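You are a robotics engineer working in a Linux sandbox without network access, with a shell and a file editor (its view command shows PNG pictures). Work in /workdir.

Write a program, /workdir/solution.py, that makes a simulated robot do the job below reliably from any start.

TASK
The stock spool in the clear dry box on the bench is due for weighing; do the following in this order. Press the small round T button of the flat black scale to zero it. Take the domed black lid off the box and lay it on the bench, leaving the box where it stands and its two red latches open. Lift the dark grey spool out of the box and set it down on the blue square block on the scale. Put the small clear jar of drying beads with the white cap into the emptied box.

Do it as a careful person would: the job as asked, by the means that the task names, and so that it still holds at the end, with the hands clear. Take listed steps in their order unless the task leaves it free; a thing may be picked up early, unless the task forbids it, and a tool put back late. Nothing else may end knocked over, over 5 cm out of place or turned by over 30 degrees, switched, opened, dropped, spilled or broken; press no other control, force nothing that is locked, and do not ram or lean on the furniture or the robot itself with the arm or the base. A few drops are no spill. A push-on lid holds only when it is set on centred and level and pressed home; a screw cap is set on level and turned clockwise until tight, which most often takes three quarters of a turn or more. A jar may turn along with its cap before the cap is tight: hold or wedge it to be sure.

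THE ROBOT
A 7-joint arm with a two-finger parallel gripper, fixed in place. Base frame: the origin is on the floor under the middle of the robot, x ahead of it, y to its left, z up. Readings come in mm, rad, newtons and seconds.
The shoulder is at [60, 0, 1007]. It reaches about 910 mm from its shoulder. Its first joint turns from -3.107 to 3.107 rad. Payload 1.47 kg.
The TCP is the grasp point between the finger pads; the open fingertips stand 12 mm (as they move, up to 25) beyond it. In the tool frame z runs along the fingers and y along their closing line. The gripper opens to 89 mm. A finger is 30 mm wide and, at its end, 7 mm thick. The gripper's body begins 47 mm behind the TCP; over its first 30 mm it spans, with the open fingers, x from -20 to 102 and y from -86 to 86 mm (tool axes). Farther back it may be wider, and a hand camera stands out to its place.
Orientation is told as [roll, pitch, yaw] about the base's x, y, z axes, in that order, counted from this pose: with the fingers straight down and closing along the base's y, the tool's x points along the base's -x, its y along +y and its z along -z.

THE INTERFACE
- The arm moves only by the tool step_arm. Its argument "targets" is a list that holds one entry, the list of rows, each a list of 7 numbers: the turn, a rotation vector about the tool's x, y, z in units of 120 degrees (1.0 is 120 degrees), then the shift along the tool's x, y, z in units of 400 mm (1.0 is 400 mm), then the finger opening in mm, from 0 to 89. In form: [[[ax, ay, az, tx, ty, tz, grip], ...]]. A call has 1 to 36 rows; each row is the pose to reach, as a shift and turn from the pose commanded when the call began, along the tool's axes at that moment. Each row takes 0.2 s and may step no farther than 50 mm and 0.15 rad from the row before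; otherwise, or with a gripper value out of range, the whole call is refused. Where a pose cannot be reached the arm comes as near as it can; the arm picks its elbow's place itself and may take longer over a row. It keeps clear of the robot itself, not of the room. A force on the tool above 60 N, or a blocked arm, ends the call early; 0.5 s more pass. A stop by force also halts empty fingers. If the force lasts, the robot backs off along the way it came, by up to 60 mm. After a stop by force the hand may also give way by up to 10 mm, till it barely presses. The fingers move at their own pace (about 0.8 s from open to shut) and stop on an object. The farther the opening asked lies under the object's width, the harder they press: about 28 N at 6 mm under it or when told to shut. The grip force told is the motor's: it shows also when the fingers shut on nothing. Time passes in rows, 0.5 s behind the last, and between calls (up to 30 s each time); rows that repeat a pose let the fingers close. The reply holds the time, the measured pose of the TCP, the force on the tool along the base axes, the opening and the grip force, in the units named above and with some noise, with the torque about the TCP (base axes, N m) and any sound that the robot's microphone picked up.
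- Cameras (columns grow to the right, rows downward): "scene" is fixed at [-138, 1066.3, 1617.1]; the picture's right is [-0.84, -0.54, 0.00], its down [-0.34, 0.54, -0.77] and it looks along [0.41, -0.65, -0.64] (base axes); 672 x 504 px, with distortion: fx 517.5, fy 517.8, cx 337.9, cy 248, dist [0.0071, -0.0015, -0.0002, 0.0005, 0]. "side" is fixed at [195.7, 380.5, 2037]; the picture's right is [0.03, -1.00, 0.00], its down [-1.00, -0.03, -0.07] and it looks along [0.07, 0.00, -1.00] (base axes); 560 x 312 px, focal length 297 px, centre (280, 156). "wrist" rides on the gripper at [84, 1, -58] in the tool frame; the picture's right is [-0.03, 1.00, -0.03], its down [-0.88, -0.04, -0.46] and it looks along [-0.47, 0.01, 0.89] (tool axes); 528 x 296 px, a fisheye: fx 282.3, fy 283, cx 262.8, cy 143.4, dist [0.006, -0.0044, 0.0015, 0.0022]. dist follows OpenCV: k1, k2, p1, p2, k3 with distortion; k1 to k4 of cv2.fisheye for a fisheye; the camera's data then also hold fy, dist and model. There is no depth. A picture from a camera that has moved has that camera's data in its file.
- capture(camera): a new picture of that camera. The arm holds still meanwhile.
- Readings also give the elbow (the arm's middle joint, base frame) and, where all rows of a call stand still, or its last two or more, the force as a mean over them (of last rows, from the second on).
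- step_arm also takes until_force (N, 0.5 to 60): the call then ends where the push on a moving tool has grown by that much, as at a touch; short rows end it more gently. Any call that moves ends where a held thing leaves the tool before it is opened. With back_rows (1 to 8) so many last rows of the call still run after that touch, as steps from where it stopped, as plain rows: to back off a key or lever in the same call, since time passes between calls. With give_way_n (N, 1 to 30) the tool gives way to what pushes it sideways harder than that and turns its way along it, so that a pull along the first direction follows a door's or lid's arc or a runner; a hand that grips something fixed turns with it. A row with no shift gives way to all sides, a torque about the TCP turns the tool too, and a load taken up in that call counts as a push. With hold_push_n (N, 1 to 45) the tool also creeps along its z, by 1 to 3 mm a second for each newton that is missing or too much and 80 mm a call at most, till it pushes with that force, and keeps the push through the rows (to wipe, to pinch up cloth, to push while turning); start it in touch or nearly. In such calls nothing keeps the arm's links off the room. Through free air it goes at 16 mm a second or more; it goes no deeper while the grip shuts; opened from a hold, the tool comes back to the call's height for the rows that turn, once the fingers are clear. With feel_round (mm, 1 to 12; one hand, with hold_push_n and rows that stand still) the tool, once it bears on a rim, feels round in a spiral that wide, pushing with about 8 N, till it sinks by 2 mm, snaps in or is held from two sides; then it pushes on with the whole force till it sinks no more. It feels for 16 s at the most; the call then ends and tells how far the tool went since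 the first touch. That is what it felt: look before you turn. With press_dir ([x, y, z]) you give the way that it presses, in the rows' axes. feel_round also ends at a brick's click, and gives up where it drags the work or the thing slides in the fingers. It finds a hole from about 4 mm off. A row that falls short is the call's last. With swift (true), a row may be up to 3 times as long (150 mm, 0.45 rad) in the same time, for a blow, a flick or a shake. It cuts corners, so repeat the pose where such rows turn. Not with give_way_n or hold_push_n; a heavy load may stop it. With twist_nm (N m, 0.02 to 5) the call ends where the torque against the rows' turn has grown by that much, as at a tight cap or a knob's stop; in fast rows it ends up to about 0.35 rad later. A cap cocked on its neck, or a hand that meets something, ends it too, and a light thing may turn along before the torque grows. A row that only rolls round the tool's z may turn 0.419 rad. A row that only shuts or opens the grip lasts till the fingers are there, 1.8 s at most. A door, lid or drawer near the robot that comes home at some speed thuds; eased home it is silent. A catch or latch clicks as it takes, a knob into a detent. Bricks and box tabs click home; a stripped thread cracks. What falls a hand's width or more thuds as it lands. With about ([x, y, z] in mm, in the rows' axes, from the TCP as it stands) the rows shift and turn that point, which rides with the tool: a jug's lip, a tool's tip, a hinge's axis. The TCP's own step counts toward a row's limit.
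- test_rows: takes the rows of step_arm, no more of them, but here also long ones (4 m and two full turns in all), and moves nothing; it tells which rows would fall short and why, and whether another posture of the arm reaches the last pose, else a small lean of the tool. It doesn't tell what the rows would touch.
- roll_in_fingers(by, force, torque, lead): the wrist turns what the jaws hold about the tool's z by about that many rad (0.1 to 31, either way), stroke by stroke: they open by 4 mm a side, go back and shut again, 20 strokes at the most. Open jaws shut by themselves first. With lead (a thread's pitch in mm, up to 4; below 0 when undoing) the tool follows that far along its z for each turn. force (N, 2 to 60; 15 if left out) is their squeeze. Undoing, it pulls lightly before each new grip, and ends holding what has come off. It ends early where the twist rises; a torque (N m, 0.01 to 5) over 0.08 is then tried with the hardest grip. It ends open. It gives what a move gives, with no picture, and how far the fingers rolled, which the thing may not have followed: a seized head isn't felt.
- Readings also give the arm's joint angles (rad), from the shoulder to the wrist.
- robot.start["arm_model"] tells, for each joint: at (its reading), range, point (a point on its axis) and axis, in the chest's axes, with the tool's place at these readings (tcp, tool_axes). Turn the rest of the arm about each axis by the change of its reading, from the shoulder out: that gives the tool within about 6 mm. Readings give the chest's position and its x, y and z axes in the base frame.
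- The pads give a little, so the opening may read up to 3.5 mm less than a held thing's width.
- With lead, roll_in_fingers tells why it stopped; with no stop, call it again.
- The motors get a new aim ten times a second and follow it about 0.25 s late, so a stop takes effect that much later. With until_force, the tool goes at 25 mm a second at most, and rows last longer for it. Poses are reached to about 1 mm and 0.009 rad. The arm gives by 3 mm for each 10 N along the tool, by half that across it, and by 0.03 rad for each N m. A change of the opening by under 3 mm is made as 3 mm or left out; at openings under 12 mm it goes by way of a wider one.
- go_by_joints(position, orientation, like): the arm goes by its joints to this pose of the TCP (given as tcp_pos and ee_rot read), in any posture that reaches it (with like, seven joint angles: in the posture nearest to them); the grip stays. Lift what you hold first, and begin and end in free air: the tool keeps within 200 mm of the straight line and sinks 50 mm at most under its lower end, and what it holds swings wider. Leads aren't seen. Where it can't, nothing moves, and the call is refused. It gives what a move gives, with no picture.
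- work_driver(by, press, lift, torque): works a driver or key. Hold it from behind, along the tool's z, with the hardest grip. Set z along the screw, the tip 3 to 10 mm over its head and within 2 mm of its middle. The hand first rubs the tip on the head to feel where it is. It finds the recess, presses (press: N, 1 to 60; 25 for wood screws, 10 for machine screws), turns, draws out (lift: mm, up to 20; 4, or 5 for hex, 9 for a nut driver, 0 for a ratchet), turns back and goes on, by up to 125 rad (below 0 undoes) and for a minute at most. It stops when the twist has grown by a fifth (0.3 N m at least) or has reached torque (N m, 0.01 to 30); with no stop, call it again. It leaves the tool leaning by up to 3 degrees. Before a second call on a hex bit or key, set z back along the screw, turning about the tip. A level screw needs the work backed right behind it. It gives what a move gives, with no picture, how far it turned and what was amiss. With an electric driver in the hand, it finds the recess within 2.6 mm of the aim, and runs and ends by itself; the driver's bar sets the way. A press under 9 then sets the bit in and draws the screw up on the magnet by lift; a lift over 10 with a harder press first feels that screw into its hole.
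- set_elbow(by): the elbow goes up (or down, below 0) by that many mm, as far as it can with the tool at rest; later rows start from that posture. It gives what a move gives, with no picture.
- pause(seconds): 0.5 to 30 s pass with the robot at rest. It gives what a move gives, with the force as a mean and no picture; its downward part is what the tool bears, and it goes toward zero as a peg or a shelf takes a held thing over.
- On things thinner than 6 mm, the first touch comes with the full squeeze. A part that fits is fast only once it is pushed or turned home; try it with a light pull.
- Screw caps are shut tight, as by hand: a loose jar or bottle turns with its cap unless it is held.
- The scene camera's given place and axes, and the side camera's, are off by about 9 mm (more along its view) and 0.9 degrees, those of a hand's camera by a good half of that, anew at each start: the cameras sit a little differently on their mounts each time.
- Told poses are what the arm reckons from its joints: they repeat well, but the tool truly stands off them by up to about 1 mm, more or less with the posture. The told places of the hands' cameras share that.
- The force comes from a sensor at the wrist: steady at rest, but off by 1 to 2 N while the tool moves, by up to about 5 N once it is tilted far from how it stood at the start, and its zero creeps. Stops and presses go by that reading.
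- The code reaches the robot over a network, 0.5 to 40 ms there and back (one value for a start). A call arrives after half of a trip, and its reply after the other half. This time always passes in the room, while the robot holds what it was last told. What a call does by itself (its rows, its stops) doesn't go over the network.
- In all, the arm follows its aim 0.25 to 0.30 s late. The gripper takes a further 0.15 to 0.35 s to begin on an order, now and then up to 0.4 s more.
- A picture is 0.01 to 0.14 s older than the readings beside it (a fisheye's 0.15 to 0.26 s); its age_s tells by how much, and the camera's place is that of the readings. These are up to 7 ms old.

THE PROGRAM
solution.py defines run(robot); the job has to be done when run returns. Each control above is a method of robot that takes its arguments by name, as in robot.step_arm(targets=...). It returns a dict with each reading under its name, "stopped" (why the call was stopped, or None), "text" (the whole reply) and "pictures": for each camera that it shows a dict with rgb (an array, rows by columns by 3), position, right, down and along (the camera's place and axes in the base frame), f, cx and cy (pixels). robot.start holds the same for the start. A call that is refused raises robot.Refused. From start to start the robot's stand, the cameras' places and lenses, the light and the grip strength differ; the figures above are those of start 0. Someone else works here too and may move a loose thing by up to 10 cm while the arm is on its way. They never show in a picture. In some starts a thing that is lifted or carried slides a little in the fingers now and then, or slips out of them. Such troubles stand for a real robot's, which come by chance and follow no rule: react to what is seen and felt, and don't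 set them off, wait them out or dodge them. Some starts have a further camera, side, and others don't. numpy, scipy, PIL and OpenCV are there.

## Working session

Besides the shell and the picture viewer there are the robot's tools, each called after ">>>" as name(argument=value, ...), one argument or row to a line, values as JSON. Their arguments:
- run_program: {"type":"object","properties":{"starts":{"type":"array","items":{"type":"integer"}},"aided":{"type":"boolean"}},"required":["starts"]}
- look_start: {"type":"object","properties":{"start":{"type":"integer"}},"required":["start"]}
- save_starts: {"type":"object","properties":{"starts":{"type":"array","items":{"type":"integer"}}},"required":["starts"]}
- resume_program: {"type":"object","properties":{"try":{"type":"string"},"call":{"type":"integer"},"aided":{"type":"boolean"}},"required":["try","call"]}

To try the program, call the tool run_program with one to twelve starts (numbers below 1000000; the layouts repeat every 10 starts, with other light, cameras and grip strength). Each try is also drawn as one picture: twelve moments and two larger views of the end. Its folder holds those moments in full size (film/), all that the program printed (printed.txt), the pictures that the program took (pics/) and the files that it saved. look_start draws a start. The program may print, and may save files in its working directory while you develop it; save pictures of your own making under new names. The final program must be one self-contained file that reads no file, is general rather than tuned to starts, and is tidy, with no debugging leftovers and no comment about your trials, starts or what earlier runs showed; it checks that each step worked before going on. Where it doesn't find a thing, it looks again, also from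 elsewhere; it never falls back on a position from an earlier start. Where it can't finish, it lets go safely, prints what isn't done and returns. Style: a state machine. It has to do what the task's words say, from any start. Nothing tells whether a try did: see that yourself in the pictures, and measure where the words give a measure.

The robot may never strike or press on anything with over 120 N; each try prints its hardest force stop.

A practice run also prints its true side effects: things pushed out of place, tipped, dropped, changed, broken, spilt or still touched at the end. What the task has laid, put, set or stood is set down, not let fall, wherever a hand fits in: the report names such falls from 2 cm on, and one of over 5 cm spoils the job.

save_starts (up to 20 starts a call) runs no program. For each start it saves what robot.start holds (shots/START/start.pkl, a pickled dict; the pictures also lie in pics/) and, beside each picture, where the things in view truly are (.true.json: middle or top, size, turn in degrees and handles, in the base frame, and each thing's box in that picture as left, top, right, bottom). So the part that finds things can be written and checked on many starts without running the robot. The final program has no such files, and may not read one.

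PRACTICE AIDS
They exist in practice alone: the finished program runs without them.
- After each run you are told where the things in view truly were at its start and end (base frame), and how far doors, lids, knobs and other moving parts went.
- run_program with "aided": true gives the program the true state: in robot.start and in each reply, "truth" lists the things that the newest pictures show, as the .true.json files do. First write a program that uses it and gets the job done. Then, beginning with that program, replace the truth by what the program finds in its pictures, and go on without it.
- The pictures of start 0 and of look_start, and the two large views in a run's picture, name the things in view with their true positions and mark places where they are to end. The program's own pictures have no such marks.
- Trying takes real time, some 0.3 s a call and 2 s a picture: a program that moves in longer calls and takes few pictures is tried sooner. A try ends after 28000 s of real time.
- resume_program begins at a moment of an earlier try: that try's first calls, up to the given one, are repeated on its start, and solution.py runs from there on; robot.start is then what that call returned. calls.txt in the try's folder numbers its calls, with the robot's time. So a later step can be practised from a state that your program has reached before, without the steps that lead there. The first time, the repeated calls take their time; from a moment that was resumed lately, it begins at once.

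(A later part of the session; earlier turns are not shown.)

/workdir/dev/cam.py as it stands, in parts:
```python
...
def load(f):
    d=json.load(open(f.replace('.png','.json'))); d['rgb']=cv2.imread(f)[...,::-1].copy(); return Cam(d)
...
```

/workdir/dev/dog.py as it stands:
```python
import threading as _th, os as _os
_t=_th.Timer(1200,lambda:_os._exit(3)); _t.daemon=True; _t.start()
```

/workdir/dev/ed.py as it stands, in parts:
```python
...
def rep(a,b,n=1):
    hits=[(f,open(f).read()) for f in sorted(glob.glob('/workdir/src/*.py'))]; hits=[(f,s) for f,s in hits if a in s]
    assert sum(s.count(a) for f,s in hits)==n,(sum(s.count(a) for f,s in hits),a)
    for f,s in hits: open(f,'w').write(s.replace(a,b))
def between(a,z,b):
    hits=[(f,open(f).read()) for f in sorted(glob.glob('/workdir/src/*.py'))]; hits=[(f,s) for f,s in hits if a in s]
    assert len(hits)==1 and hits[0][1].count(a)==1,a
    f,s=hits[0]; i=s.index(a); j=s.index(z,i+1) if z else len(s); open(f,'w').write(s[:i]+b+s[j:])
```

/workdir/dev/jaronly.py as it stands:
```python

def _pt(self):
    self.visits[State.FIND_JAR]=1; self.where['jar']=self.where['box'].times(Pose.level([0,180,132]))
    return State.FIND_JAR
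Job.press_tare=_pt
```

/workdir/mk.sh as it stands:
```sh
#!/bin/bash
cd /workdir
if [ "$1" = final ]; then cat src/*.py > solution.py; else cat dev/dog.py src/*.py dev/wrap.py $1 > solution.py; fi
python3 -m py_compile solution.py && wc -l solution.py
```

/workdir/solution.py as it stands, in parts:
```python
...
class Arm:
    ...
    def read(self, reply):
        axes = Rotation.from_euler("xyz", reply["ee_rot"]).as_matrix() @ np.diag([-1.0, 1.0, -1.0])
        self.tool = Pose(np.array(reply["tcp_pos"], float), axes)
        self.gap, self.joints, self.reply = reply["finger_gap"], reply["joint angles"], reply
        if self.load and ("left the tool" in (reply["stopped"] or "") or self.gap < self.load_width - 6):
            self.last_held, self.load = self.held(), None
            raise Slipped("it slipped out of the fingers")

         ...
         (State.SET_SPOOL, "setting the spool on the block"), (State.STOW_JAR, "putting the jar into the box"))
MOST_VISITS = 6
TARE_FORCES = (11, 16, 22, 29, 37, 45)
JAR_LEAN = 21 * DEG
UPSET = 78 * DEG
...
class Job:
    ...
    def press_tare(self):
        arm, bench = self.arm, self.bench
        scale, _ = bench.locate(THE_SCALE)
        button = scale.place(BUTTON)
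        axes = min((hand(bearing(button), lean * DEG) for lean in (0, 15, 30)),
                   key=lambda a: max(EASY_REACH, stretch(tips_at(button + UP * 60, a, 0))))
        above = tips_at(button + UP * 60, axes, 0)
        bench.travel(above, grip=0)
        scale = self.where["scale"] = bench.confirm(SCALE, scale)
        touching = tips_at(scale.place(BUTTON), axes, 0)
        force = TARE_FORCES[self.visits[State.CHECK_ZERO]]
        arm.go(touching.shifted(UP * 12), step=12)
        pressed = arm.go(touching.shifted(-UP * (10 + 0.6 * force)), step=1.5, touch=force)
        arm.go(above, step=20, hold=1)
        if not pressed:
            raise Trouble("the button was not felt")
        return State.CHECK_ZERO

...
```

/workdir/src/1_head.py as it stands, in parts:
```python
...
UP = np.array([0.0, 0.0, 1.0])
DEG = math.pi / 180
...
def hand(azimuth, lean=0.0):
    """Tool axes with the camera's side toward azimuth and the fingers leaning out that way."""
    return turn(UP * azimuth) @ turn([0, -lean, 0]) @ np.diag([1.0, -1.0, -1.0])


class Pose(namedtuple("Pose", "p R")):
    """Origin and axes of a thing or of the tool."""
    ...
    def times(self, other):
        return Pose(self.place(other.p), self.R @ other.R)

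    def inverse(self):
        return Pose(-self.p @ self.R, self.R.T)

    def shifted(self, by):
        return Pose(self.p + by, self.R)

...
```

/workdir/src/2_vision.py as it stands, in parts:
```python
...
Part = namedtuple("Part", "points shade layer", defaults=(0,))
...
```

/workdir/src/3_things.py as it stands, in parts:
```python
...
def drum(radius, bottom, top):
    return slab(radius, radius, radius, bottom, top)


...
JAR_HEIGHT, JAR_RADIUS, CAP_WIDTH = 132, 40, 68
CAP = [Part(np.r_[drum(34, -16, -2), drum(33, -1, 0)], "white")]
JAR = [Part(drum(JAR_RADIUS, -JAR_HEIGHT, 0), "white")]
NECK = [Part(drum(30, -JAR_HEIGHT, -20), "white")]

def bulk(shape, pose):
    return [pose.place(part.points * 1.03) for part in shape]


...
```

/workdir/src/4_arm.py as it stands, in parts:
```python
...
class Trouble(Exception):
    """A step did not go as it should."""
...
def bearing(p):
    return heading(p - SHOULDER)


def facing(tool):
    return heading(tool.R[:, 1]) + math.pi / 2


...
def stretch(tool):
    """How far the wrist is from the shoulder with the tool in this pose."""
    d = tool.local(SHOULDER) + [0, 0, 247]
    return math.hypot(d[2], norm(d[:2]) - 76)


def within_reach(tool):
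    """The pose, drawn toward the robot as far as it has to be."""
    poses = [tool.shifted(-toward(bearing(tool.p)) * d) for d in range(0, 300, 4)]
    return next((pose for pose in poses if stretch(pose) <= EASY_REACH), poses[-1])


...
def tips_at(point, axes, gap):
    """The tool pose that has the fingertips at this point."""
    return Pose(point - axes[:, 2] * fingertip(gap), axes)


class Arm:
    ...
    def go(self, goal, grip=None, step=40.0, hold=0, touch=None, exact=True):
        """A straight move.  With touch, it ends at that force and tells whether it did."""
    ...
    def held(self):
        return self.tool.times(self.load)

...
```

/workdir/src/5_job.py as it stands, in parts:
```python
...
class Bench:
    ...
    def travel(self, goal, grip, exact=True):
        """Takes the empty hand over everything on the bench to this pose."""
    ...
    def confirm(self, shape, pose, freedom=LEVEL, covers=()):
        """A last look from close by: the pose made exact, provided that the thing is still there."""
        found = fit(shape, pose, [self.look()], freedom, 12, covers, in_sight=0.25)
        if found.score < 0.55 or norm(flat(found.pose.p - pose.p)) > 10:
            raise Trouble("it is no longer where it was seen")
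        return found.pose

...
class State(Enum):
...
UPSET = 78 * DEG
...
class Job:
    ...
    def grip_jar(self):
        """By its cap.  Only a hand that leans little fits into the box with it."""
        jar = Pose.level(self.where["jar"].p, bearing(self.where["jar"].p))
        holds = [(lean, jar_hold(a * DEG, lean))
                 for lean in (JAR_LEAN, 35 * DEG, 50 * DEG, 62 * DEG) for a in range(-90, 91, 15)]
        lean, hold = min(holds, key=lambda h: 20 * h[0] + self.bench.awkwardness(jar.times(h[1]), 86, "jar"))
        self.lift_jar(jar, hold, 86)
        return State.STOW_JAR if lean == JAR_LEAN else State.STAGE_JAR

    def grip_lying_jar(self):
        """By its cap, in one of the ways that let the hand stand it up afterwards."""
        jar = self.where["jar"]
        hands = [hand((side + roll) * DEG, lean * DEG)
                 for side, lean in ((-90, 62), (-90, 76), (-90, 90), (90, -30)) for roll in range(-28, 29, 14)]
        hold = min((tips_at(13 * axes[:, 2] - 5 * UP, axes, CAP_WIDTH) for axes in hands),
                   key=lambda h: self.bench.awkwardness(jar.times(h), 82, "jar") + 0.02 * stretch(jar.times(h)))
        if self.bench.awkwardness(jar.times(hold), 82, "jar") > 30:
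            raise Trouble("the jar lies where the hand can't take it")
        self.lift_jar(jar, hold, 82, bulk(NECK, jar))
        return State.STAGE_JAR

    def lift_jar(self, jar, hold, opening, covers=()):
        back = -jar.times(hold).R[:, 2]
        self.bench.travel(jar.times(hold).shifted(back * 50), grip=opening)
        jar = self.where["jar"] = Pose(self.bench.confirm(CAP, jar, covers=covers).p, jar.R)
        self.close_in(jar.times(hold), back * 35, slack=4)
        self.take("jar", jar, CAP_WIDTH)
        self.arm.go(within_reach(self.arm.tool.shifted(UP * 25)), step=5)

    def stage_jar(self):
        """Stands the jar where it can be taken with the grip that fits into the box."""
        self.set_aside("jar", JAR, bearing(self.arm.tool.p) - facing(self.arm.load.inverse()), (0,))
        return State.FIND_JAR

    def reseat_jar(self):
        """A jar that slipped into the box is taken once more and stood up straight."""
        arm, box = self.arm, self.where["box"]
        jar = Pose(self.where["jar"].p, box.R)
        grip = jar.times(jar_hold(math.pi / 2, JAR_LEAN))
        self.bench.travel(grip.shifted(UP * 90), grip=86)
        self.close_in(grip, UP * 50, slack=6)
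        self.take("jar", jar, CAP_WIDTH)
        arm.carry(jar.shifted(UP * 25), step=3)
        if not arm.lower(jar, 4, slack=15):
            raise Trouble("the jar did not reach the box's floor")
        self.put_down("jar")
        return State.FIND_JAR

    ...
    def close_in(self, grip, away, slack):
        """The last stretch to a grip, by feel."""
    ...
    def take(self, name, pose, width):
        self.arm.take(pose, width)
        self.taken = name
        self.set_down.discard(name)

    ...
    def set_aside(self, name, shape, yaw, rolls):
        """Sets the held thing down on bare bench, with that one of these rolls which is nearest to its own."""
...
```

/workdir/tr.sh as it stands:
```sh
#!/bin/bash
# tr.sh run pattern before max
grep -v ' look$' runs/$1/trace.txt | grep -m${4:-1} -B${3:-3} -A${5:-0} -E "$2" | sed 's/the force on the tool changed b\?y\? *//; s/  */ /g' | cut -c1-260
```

View /workdir/v/m.png

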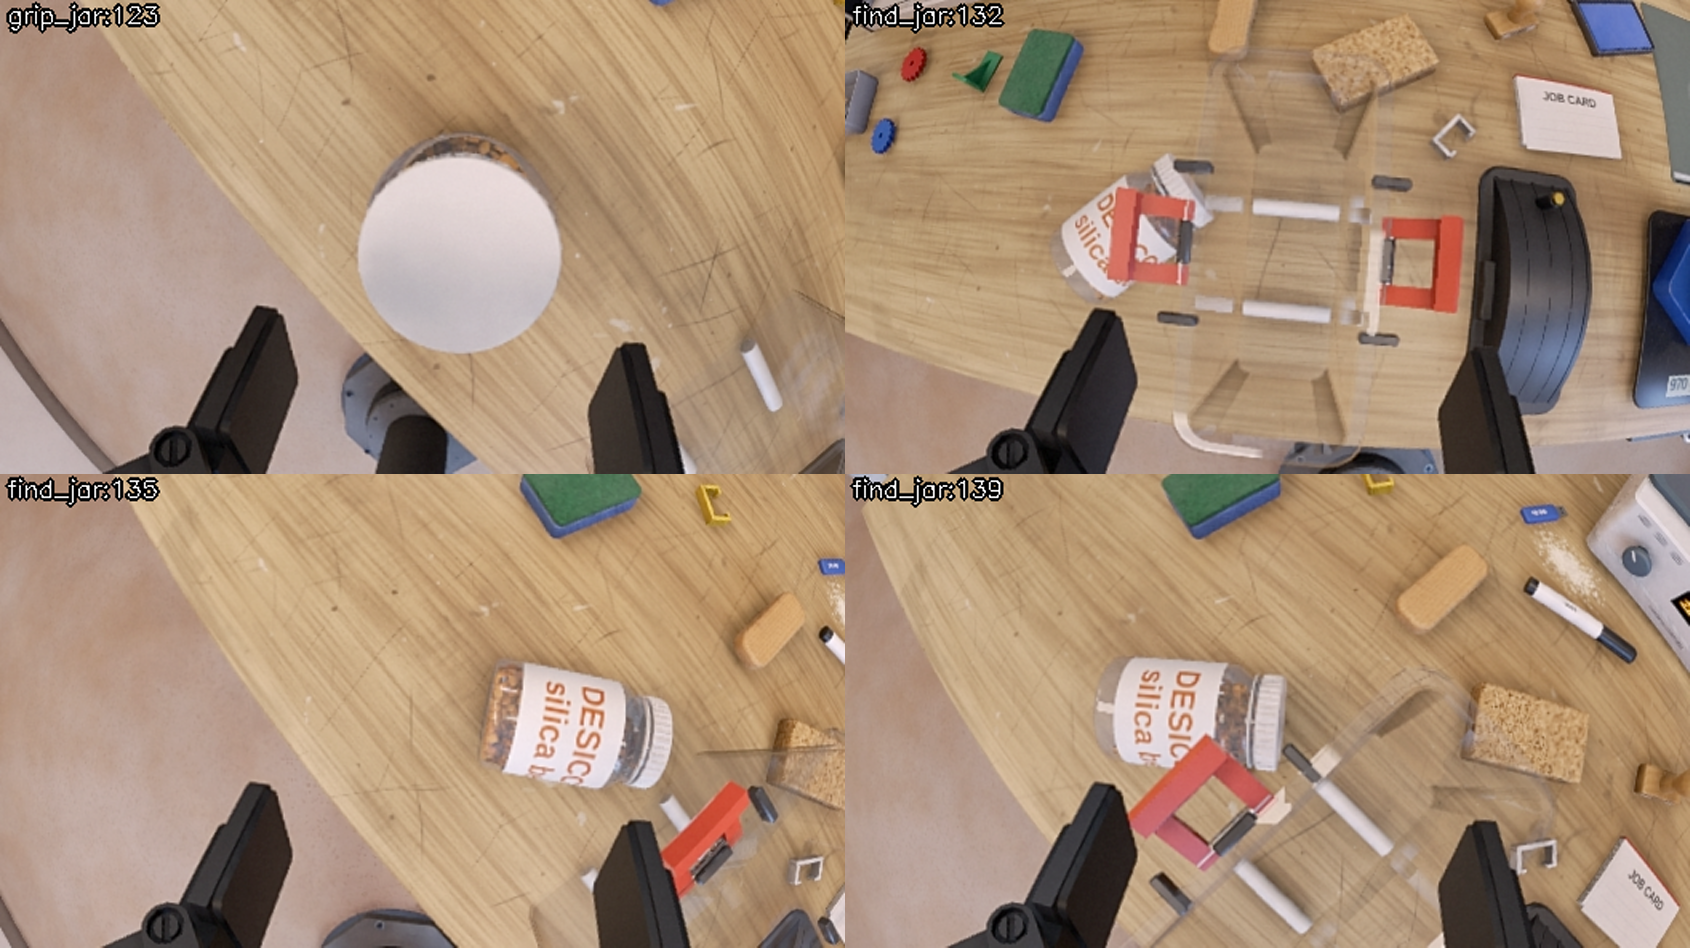

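```bash
cd /workdir && cp -r src src_bak_035 && cat dev/ed.py && cat > /tmp/e.py <<'E'
import sys; sys.path.insert(0,'dev'); from ed import *
between('''    def grip_lying_jar(self):''','''    def reseat_jar(self):''','''    def grip_lying_jar(self):
        """By its cap, in a way that lets the hand stand it up; by its body if there is no room for that."""
        def awkwardness(hold):
            return self.bench.awkwardness(jar.times(hold), width + 14, "jar")

        jar = self.where["jar"]
        by_cap = CAP_WIDTH, (5,), ((-90, 62), (-90, 76), (-90, 90), (90, -30))
        by_body = 2 * JAR_RADIUS, (60, 85, 110), ((-90, 100), (-90, 120), (-90, 140), (90, -85), (90, -50))
        for width, depths, ways in (by_cap, by_body):
            hands = [hand((side + roll) * DEG, lean * DEG) for side, lean in ways for roll in range(-28, 29, 14)]
            holds = [tips_at(13 * axes[:, 2] - depth * UP, axes, width) for axes in hands for depth in depths]
            hold = min(holds, key=lambda h: awkwardness(h) + 0.02 * stretch(jar.times(h)))
            if awkwardness(hold) < 30:
                self.lift_jar(jar, hold, width, min(89, width + 14))
                return State.STAGE_JAR
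        raise Trouble("the jar lies where the hand can't take it")

    def lift_jar(self, jar, hold, width, opening):
        back = -jar.times(hold).R[:, 2]
        self.bench.travel(jar.times(hold).shifted(back * 50), grip=opening)
        if width == CAP_WIDTH:
            neck = bulk(NECK, jar) if jar.tilt > UPSET else ()
            jar = self.where["jar"] = Pose(self.bench.confirm(CAP, jar, covers=neck).p, jar.R)
        self.close_in(jar.times(hold), back * 35, slack=4)
        self.take("jar", jar, width)
        self.arm.go(within_reach(self.arm.tool.shifted(UP * 25)), step=5)

    def stage_jar(self):
        """Sets the jar down for a better grip: upright if it is held by its cap, else with room at the cap."""
        arm = self.arm
        if arm.load_width < CAP_WIDTH + 6:
            self.set_aside("jar", JAR, bearing(arm.tool.p) - facing(arm.load.inverse()), (0,))
        else:
            self.set_aside("jar", JAR_WITH_ROOM, arm.held().yaw, (90,))
        return State.FIND_JAR

''')
rep("self.lift_jar(jar, hold, 86)","self.lift_jar(jar, hold, CAP_WIDTH, 86)")
rep('''NECK = [''','''JAR_WITH_ROOM = [Part(drum(JAR_RADIUS, -JAR_HEIGHT, 90), "white")]
NECK = [''')
E
python3 /tmp/e.py && grep -n "def reseat_jar" src/5_job.py && ./mk.sh dev/jaronly.py; sed -n 125,132p runs/035_start59/calls.txt | cut -c1-150
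```

```text
import glob
def rep(a,b,n=1):
    hits=[(f,open(f).read()) for f in sorted(glob.glob('/workdir/src/*.py'))]; hits=[(f,s) for f,s in hits if a in s]
    assert sum(s.count(a) for f,s in hits)==n,(sum(s.count(a) for f,s in hits),a)
    for f,s in hits: open(f,'w').write(s.replace(a,b))
def between(a,z,b):
    hits=[(f,open(f).read()) for f in sorted(glob.glob('/workdir/src/*.py'))]; hits=[(f,s) for f,s in hits if a in s]
    assert len(hits)==1 and hits[0][1].count(a)==1,a
    f,s=hits[0]; i=s.index(a); j=s.index(z,i+1) if z else len(s); open(f,'w').write(s[:i]+b+s[j:])
484:    def reseat_jar(self):
1431 solution.py
125 193.7 s step_arm
126 195.7 s step_arm
127 197.5 s step_arm
128 199.3 s step_arm
129 200.7 s step_arm
130 202.6 s step_arm
131 203.6 s step_arm
132 203.7 s capture
```

```bash
cd /workdir && cat > /tmp/e.py <<'E'
import sys; sys.path.insert(0,'dev'); from ed import *
between('''        by_cap = CAP_WIDTH, (5,)''','''            hold = min(holds, key=lambda h: awkwardness(h)''','''        by_cap = ((-90, 62, 5), (-90, 76, 5), (-90, 90, 5), (90, -30, 5))
        by_body = ((-90, 97, 75), (-90, 120, 105), (-90, 140, 100), (90, -85, 75), (90, -85, 105))
        for width, ways in ((CAP_WIDTH, by_cap), (2 * JAR_RADIUS, by_body)):
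            hands = [(hand((side + roll) * DEG, lean * DEG), depth)
                     for side, lean, depth in ways for roll in range(-28, 29, 14)]
            holds = [tips_at(13 * axes[:, 2] - depth * UP, axes, width) for axes, depth in hands]
''')
E
python3 /tmp/e.py && ./mk.sh dev/jaronly.py
```

```text
1432 solution.py
```

>>> resume_program(
  try="035_start59",
  call=129,
  aided=true,
)

```text
start 59: the program ran to its end; ended at 376 s after 110 calls; force stops 0; side effects: none; picture: runs/036_start59/film.png
truly, at the start (base frame, mm): kitchen scale tare button middle [591.0, 130.0, 867.0], slid to -0.0 (shut 0.0, open 2.0); rear dry box middle [330.0, 598.0, 935.0], turned -49.0 degrees; filament spool middle [330.0, 598.0, 956.0], turned 41.0 degrees; weighing riser top [642.0, 254.0, 895.0], turned -91.0 degrees; desiccant jar middle [129.0, 755.0, 912.0], turned -49.0 degrees; rear dry box top [330.0, 598.0, 858.0], turned -49.0 degrees; rear dry box right latch middle [382.0, 538.0, 1028.0], turned to 60.0 degrees (shut 0.0, open 60.0); rear dry box lid middle [330.0, 598.0, 1051.0], turned -49.0 degrees
truly, at the end (base frame, mm): kitchen scale tare button middle [591.0, 130.0, 867.0], slid to -0.0 (shut 0.0, open 2.0); rear dry box middle [330.0, 598.0, 935.0], turned -49.0 degrees; filament spool middle [638.0, 249.0, 996.0], turned 40.0 degrees; weighing riser top [642.0, 254.0, 895.0], turned -91.0 degrees; desiccant jar middle [331.0, 597.0, 923.0], turned 63.0 degrees; rear dry box right latch middle [382.0, 538.0, 1028.0], turned to 60.0 degrees (shut 0.0, open 60.0); rear dry box left latch middle [278.0, 658.0, 1028.0], turned to 60.0 degrees (shut 0.0, open 60.0); jar lid middle [330.0, 596.0, 983.0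], turned 63.0 degrees; rear dry box lid middle [471.0, 416.0, 876.0], turned -49.0 degrees; printed clip middle [521.0, 574.0, 856.0], turned 180.0 degrees; sanding block middle [519.0, 678.0, 863.0], turned -18.0 degrees; nail brush middle [456.0, 805.0, 865.0], turned -143.0 degrees
truly, parts that move: kitchen scale tare button slides from 0 (shut) to 2 (open) mm: -0 at the start, -0 to 0.7 on the way, -0 at the end; rear dry box right latch turns from 0 (shut) to 60 (open) degrees: 60 at the start, 60 to 60 on the way, 60 at the end; rear dry box left latch turns from 0 (shut) to 60 (open) degrees: 60 at the start, 60 to 60 on the way, 60 at the end; tool drawer slides from 0 (shut) to 380 (open) mm: 41.1 at the start, 41.1 to 41.1 on the way, 41.1 at the end; spares drawer slides from 0 (shut) to 380 (open) mm: 0 at the start, 0 to 0 on the way, 0 at the end; dryer heat dial turns from -50 (shut) to 50 (open) degrees: -50 at the start, -50 to -50 on the way, -50 at the end
smooth
```

```bash
cd /workdir && ./tr.sh 036_start59 "STATE grip_lying" 0 1 90 | cut -c1-200
```

```text
STATE grip_lying_jar
 42 256.3 [ 317 639 1133] st 536 F [0.1, 0.1, -0.2] g 88.7 
 43 260.0 [ 168 681 1132] st 631 F [0.0, 0.2, 0.1] g 88.7 
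 44 261.9 [172 711 917] st 607 F [0.5, -0.1, 0.3] g 88.7 
 45 262.9 [173 712 918] st 608 F [0.1, 0.1, 0.3] g 88.7 
 46 263.9 [185 713 908] st 608 F [0.2, 0.1, 0.5] g 88.7 
 47 266.9 [213 720 890] st 608 F [0.3, 0.0, 0.2] g 88.7 u3 
 48 268.9 [212 720 890] st 609 F [-0.4, 0.6, 0.2] g 78.4 <jar moved [ 1. 2. -1.] tilt 90.0>
 49 270.7 [212 720 915] st 610 F [0.1, 0.1, -1.3] g 78.4 [jar in hand [20. -0. 30.] tilt 90]
STATE stage_jar
 50 272.2 [213 719 936] st 611 F [0.3, 0.3, -1.6] g 78.4 [jar in hand [20. -1. 29.] tilt 90]
 51 274.6 [ 50 706 935] st 631 F [0.4, -0.2, -1.5] g 78.4 [jar in hand [20. -1. 30.] tilt 90]
 52 275.4 [ 49 722 934] st 645 F [-0.1, 0.2, -1.5] g 78.4 [jar in hand [20. -1. 30.] tilt 90]
 53 280.2 [ 50 722 890] st 642 F [-0.3, 0.1, 0.4] g 78.4 u3 row 21: [jar in hand [20. -0. 30.] tilt 90]
 54 282.0 [ 50 722 890] st 642 F [0.1, -0.1, 0.3] g 88.7 <jar moved [-1. -3. 1.] tilt 90.0>
 55 283.4 [ 50 722 920] st 643 F [0.1, -0.4, 0.5] g 88.7 <jar moved [ 2. 9. -1.] tilt 90.0>
 56 284.8 [ 50 697 980] st 628 F [0.1, -0.2, 0.1] g 88.7 <jar moved [-2. -8. 1.] tilt 90.0>
 57 286.8 [ 51 649 1132] st 628 F [0.4, 0.1, 0.0] g 88.7 
STATE find_jar
 58 289.1 [ 303 562 1155] st 507 F [-0.4, 0.1, 0.0] g 88.7 
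 59 290.1 [ 303 561 1153] st 506 F [0.3, 0.1, 0.1] g 88.7 
 61 291.8 [ 157 652 1111] st 508 F [0.2, 0.0, 0.7] g 88.7 
 62 292.8 [ 157 652 1109] st 505 F [0.0, 0.0, 0.4] g 88.7 
STATE grip_lying_jar
 64 295.9 [141 677 938] st 513 F [-0.1, 0.2, 0.3] g 81.9 
 65 297.0 [141 677 936] st 511 F [-0.1, 0.2, 0.3] g 81.9 
 67 298.0 [144 684 926] st 516 F [0.1, 0.3, 0.5] g 81.9 
 68 301.0 [146 700 894] st 527 F [0.1, 0.0, 0.4] g 81.9 u3 
 69 303.0 [146 700 895] st 527 F [1.1, 1.2, 2.7] g 68.0 
 70 304.6 [146 699 919] st 531 F [-0.1, 0.2, -1.5] g 68.0 [jar in hand [-63. -1. 8.] tilt 90]
STATE stage_jar
 71 308.1 [ 146 699 1031] st 561 F [-0.1, 0.1, -1.6] g 68.0 [jar in hand [-63. -0. 9.] tilt 90]
 72 313.2 [ 115 662 1020] st 419 F [0.2, 0.5, -1.5] g 68.0 [jar in hand [-63. 1. 8.] tilt 0]
 73 314.1 [ 114 662 1020] st 419 F [0.4, 0.6, -1.6] g 68.0 [jar in hand [-63. 1. 8.] tilt 1]
 74 318.9 [114 662 976] st 417 F [0.5, 0.6, 0.6] g 68.0 u3 row 21: [jar in hand [-64. 1. 8.] tilt 1]
 75 320.9 [114 662 976] st 417 F [0.2, 0.5, 0.5] g 80.8 
 76 322.3 [ 113 661 1005] st 418 F [0.2, 0.7, 0.2] g 80.8 
 77 323.5 [ 114 661 1065] st 416 F [0.0, 1.0, 0.6] g 80.8 
 78 324.7 [ 113 661 1134] st 419 F [0.5, 0.8, 0.5] g 80.8 
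STATE find_jar
 79 327.1 [ 303 562 1153] st 507 F [0.0, 0.0, 0.4] g 88.7 
 80 328.1 [ 303 562 1154] st 508 F [0.3, 0.0, 0.3] g 88.7 
 82 331.5 [ 164 654 1110] st 601 F [0.2, 1.1, 0.2] g 88.7 
 83 332.5 [ 163 653 1110] st 599 F [0.1, 0.7, 0.4] g 88.7 
STATE grip_jar
 85 334.8 [ 116 647 1029] st 540 F [0.2, 0.0, 0.4] g 86.0 
 86 335.8 [ 114 648 1028] st 540 F [0.1, 0.4, 0.5] g 86.0 
 88 336.9 [ 115 654 1016] st 540 F [-0.1, 0.5, 0.7] g 86.0 
 89 339.9 [116 666 983] st 540 F [0.2, -0.1, 0.3] g 86.0 u3 
 90 341.9 [116 666 983] st 540 F [0.0, 0.3, 0.5] g 68.0 
 91 343.5 [ 116 666 1008] st 550 F [0.2, 0.2, -1.7] g 68.0 [jar in hand [-21. 0. 68.] tilt 0]
STATE stow_jar
 92 346.9 [ 185 638 1191] st 627 F [-0.5, 0.1, -1.0] g 68.0 [jar in hand [-21. 0. 68.] tilt 0]
 93 349.6 [ 273 544 1201] st 569 F [0.2, 0.4, -1.2] g 68.0 [jar in hand [-22. -0. 68.] tilt 16]
 94 351.0 [ 296 563 1176] st 574 F [-0.1, 0.6, -1.3] g 68.0 [jar in hand [-21. -1. 68.] tilt 16]
 95 352.0 [ 295 564 1177] st 574 F [-0.2, 0.2, -1.4] g 68.0 [jar in hand [-22. 0. 68.] tilt 16]
 98 353.1 [ 298 563 1171] st 571 F [0.3, 0.3, -1.3] g 68.0 [jar in hand [-21. 0. 68.] tilt 16]
 99 356.7 [ 297 563 1126] st 545 F [-0.1, 0.3, -1.1] g 68.0 u4 [jar in hand [-21. -0. 68.] tilt 16]
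 100 361.4 [ 332 594 1043] st 603 F [-0.2, 0.5, -1.3] g 68.0 u4 [jar in hand [-22. -1. 68.] tilt 0]
 101 366.5 [333 593 995] st 583 F [0.1, 0.5, 0.7] g 68.0 u4 row 23: [jar in hand [-22. 0. 69.] tilt 0]
 102 368.3 [332 593 994] st 584 F [-0.1, 0.2, 0.3] g 81.3 
 103 369.7 [ 333 593 1024] st 595 F [-0.1, 0.3, 0.3] g 81.3 
 104 370.9 [ 332 592 1084] st 621 F [-0.2, 0.2, 0.3] g 81.3 
 105 372.1 [ 324 575 1132] st 629 F [-0.1, 0.2, -0.2] g 81.3 
STATE find_jar
 106 375.1 [ 302 563 1155] st 508 F [-0.1, 0.2, 0.4] g 88.7 
 107 376.1 [ 304 562 1153] st 507 F [0.2, -0.2, 0.2] g 88.7 
STATE withdraw
```

```bash
cd /workdir && cat > /tmp/e.py <<'E'
import sys; sys.path.insert(0,'dev'); from ed import *
rep('''MOST_VISITS = 6
TARE_FORCES = (11, 16, 22, 29, 37, 45)
''','''MOST_VISITS = 8
''')
rep("force = TARE_FORCES[self.visits[State.CHECK_ZERO]]","force = min(45, 11 + 6 * self.visits[State.CHECK_ZERO])")
E
python3 /tmp/e.py && ./mk.sh final && awk 'length>120{print FILENAME": "FNR": "length}' solution.py; python3 -m pyflakes solution.py 2>&1 | head; python3 - <<'E'
import ast,re,collections
s=open('/workdir/solution.py').read(); t=ast.parse(s)
names=[n.name for n in ast.walk(t) if isinstance(n,(ast.FunctionDef,ast.ClassDef))]+[x.id for n in t.body if isinstance(n,ast.Assign) for tg in n.targets for x in ast.walk(tg) if isinstance(x,ast.Name)]
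print([n for n in names if len(re.findall(r'\b'+n+r'\b',s,flags=re.I))<2])
E
grep -nE "truth|open\(|pickle|print\(" solution.py
```

```text
1379 solution.py
python3.13: No module named pyflakes
['run']
1091:                print("The lid fell onto the bench and could not be set down anew.")
1379:        print(f"Not done: {', '.join(undone)} ({reason}).")
```

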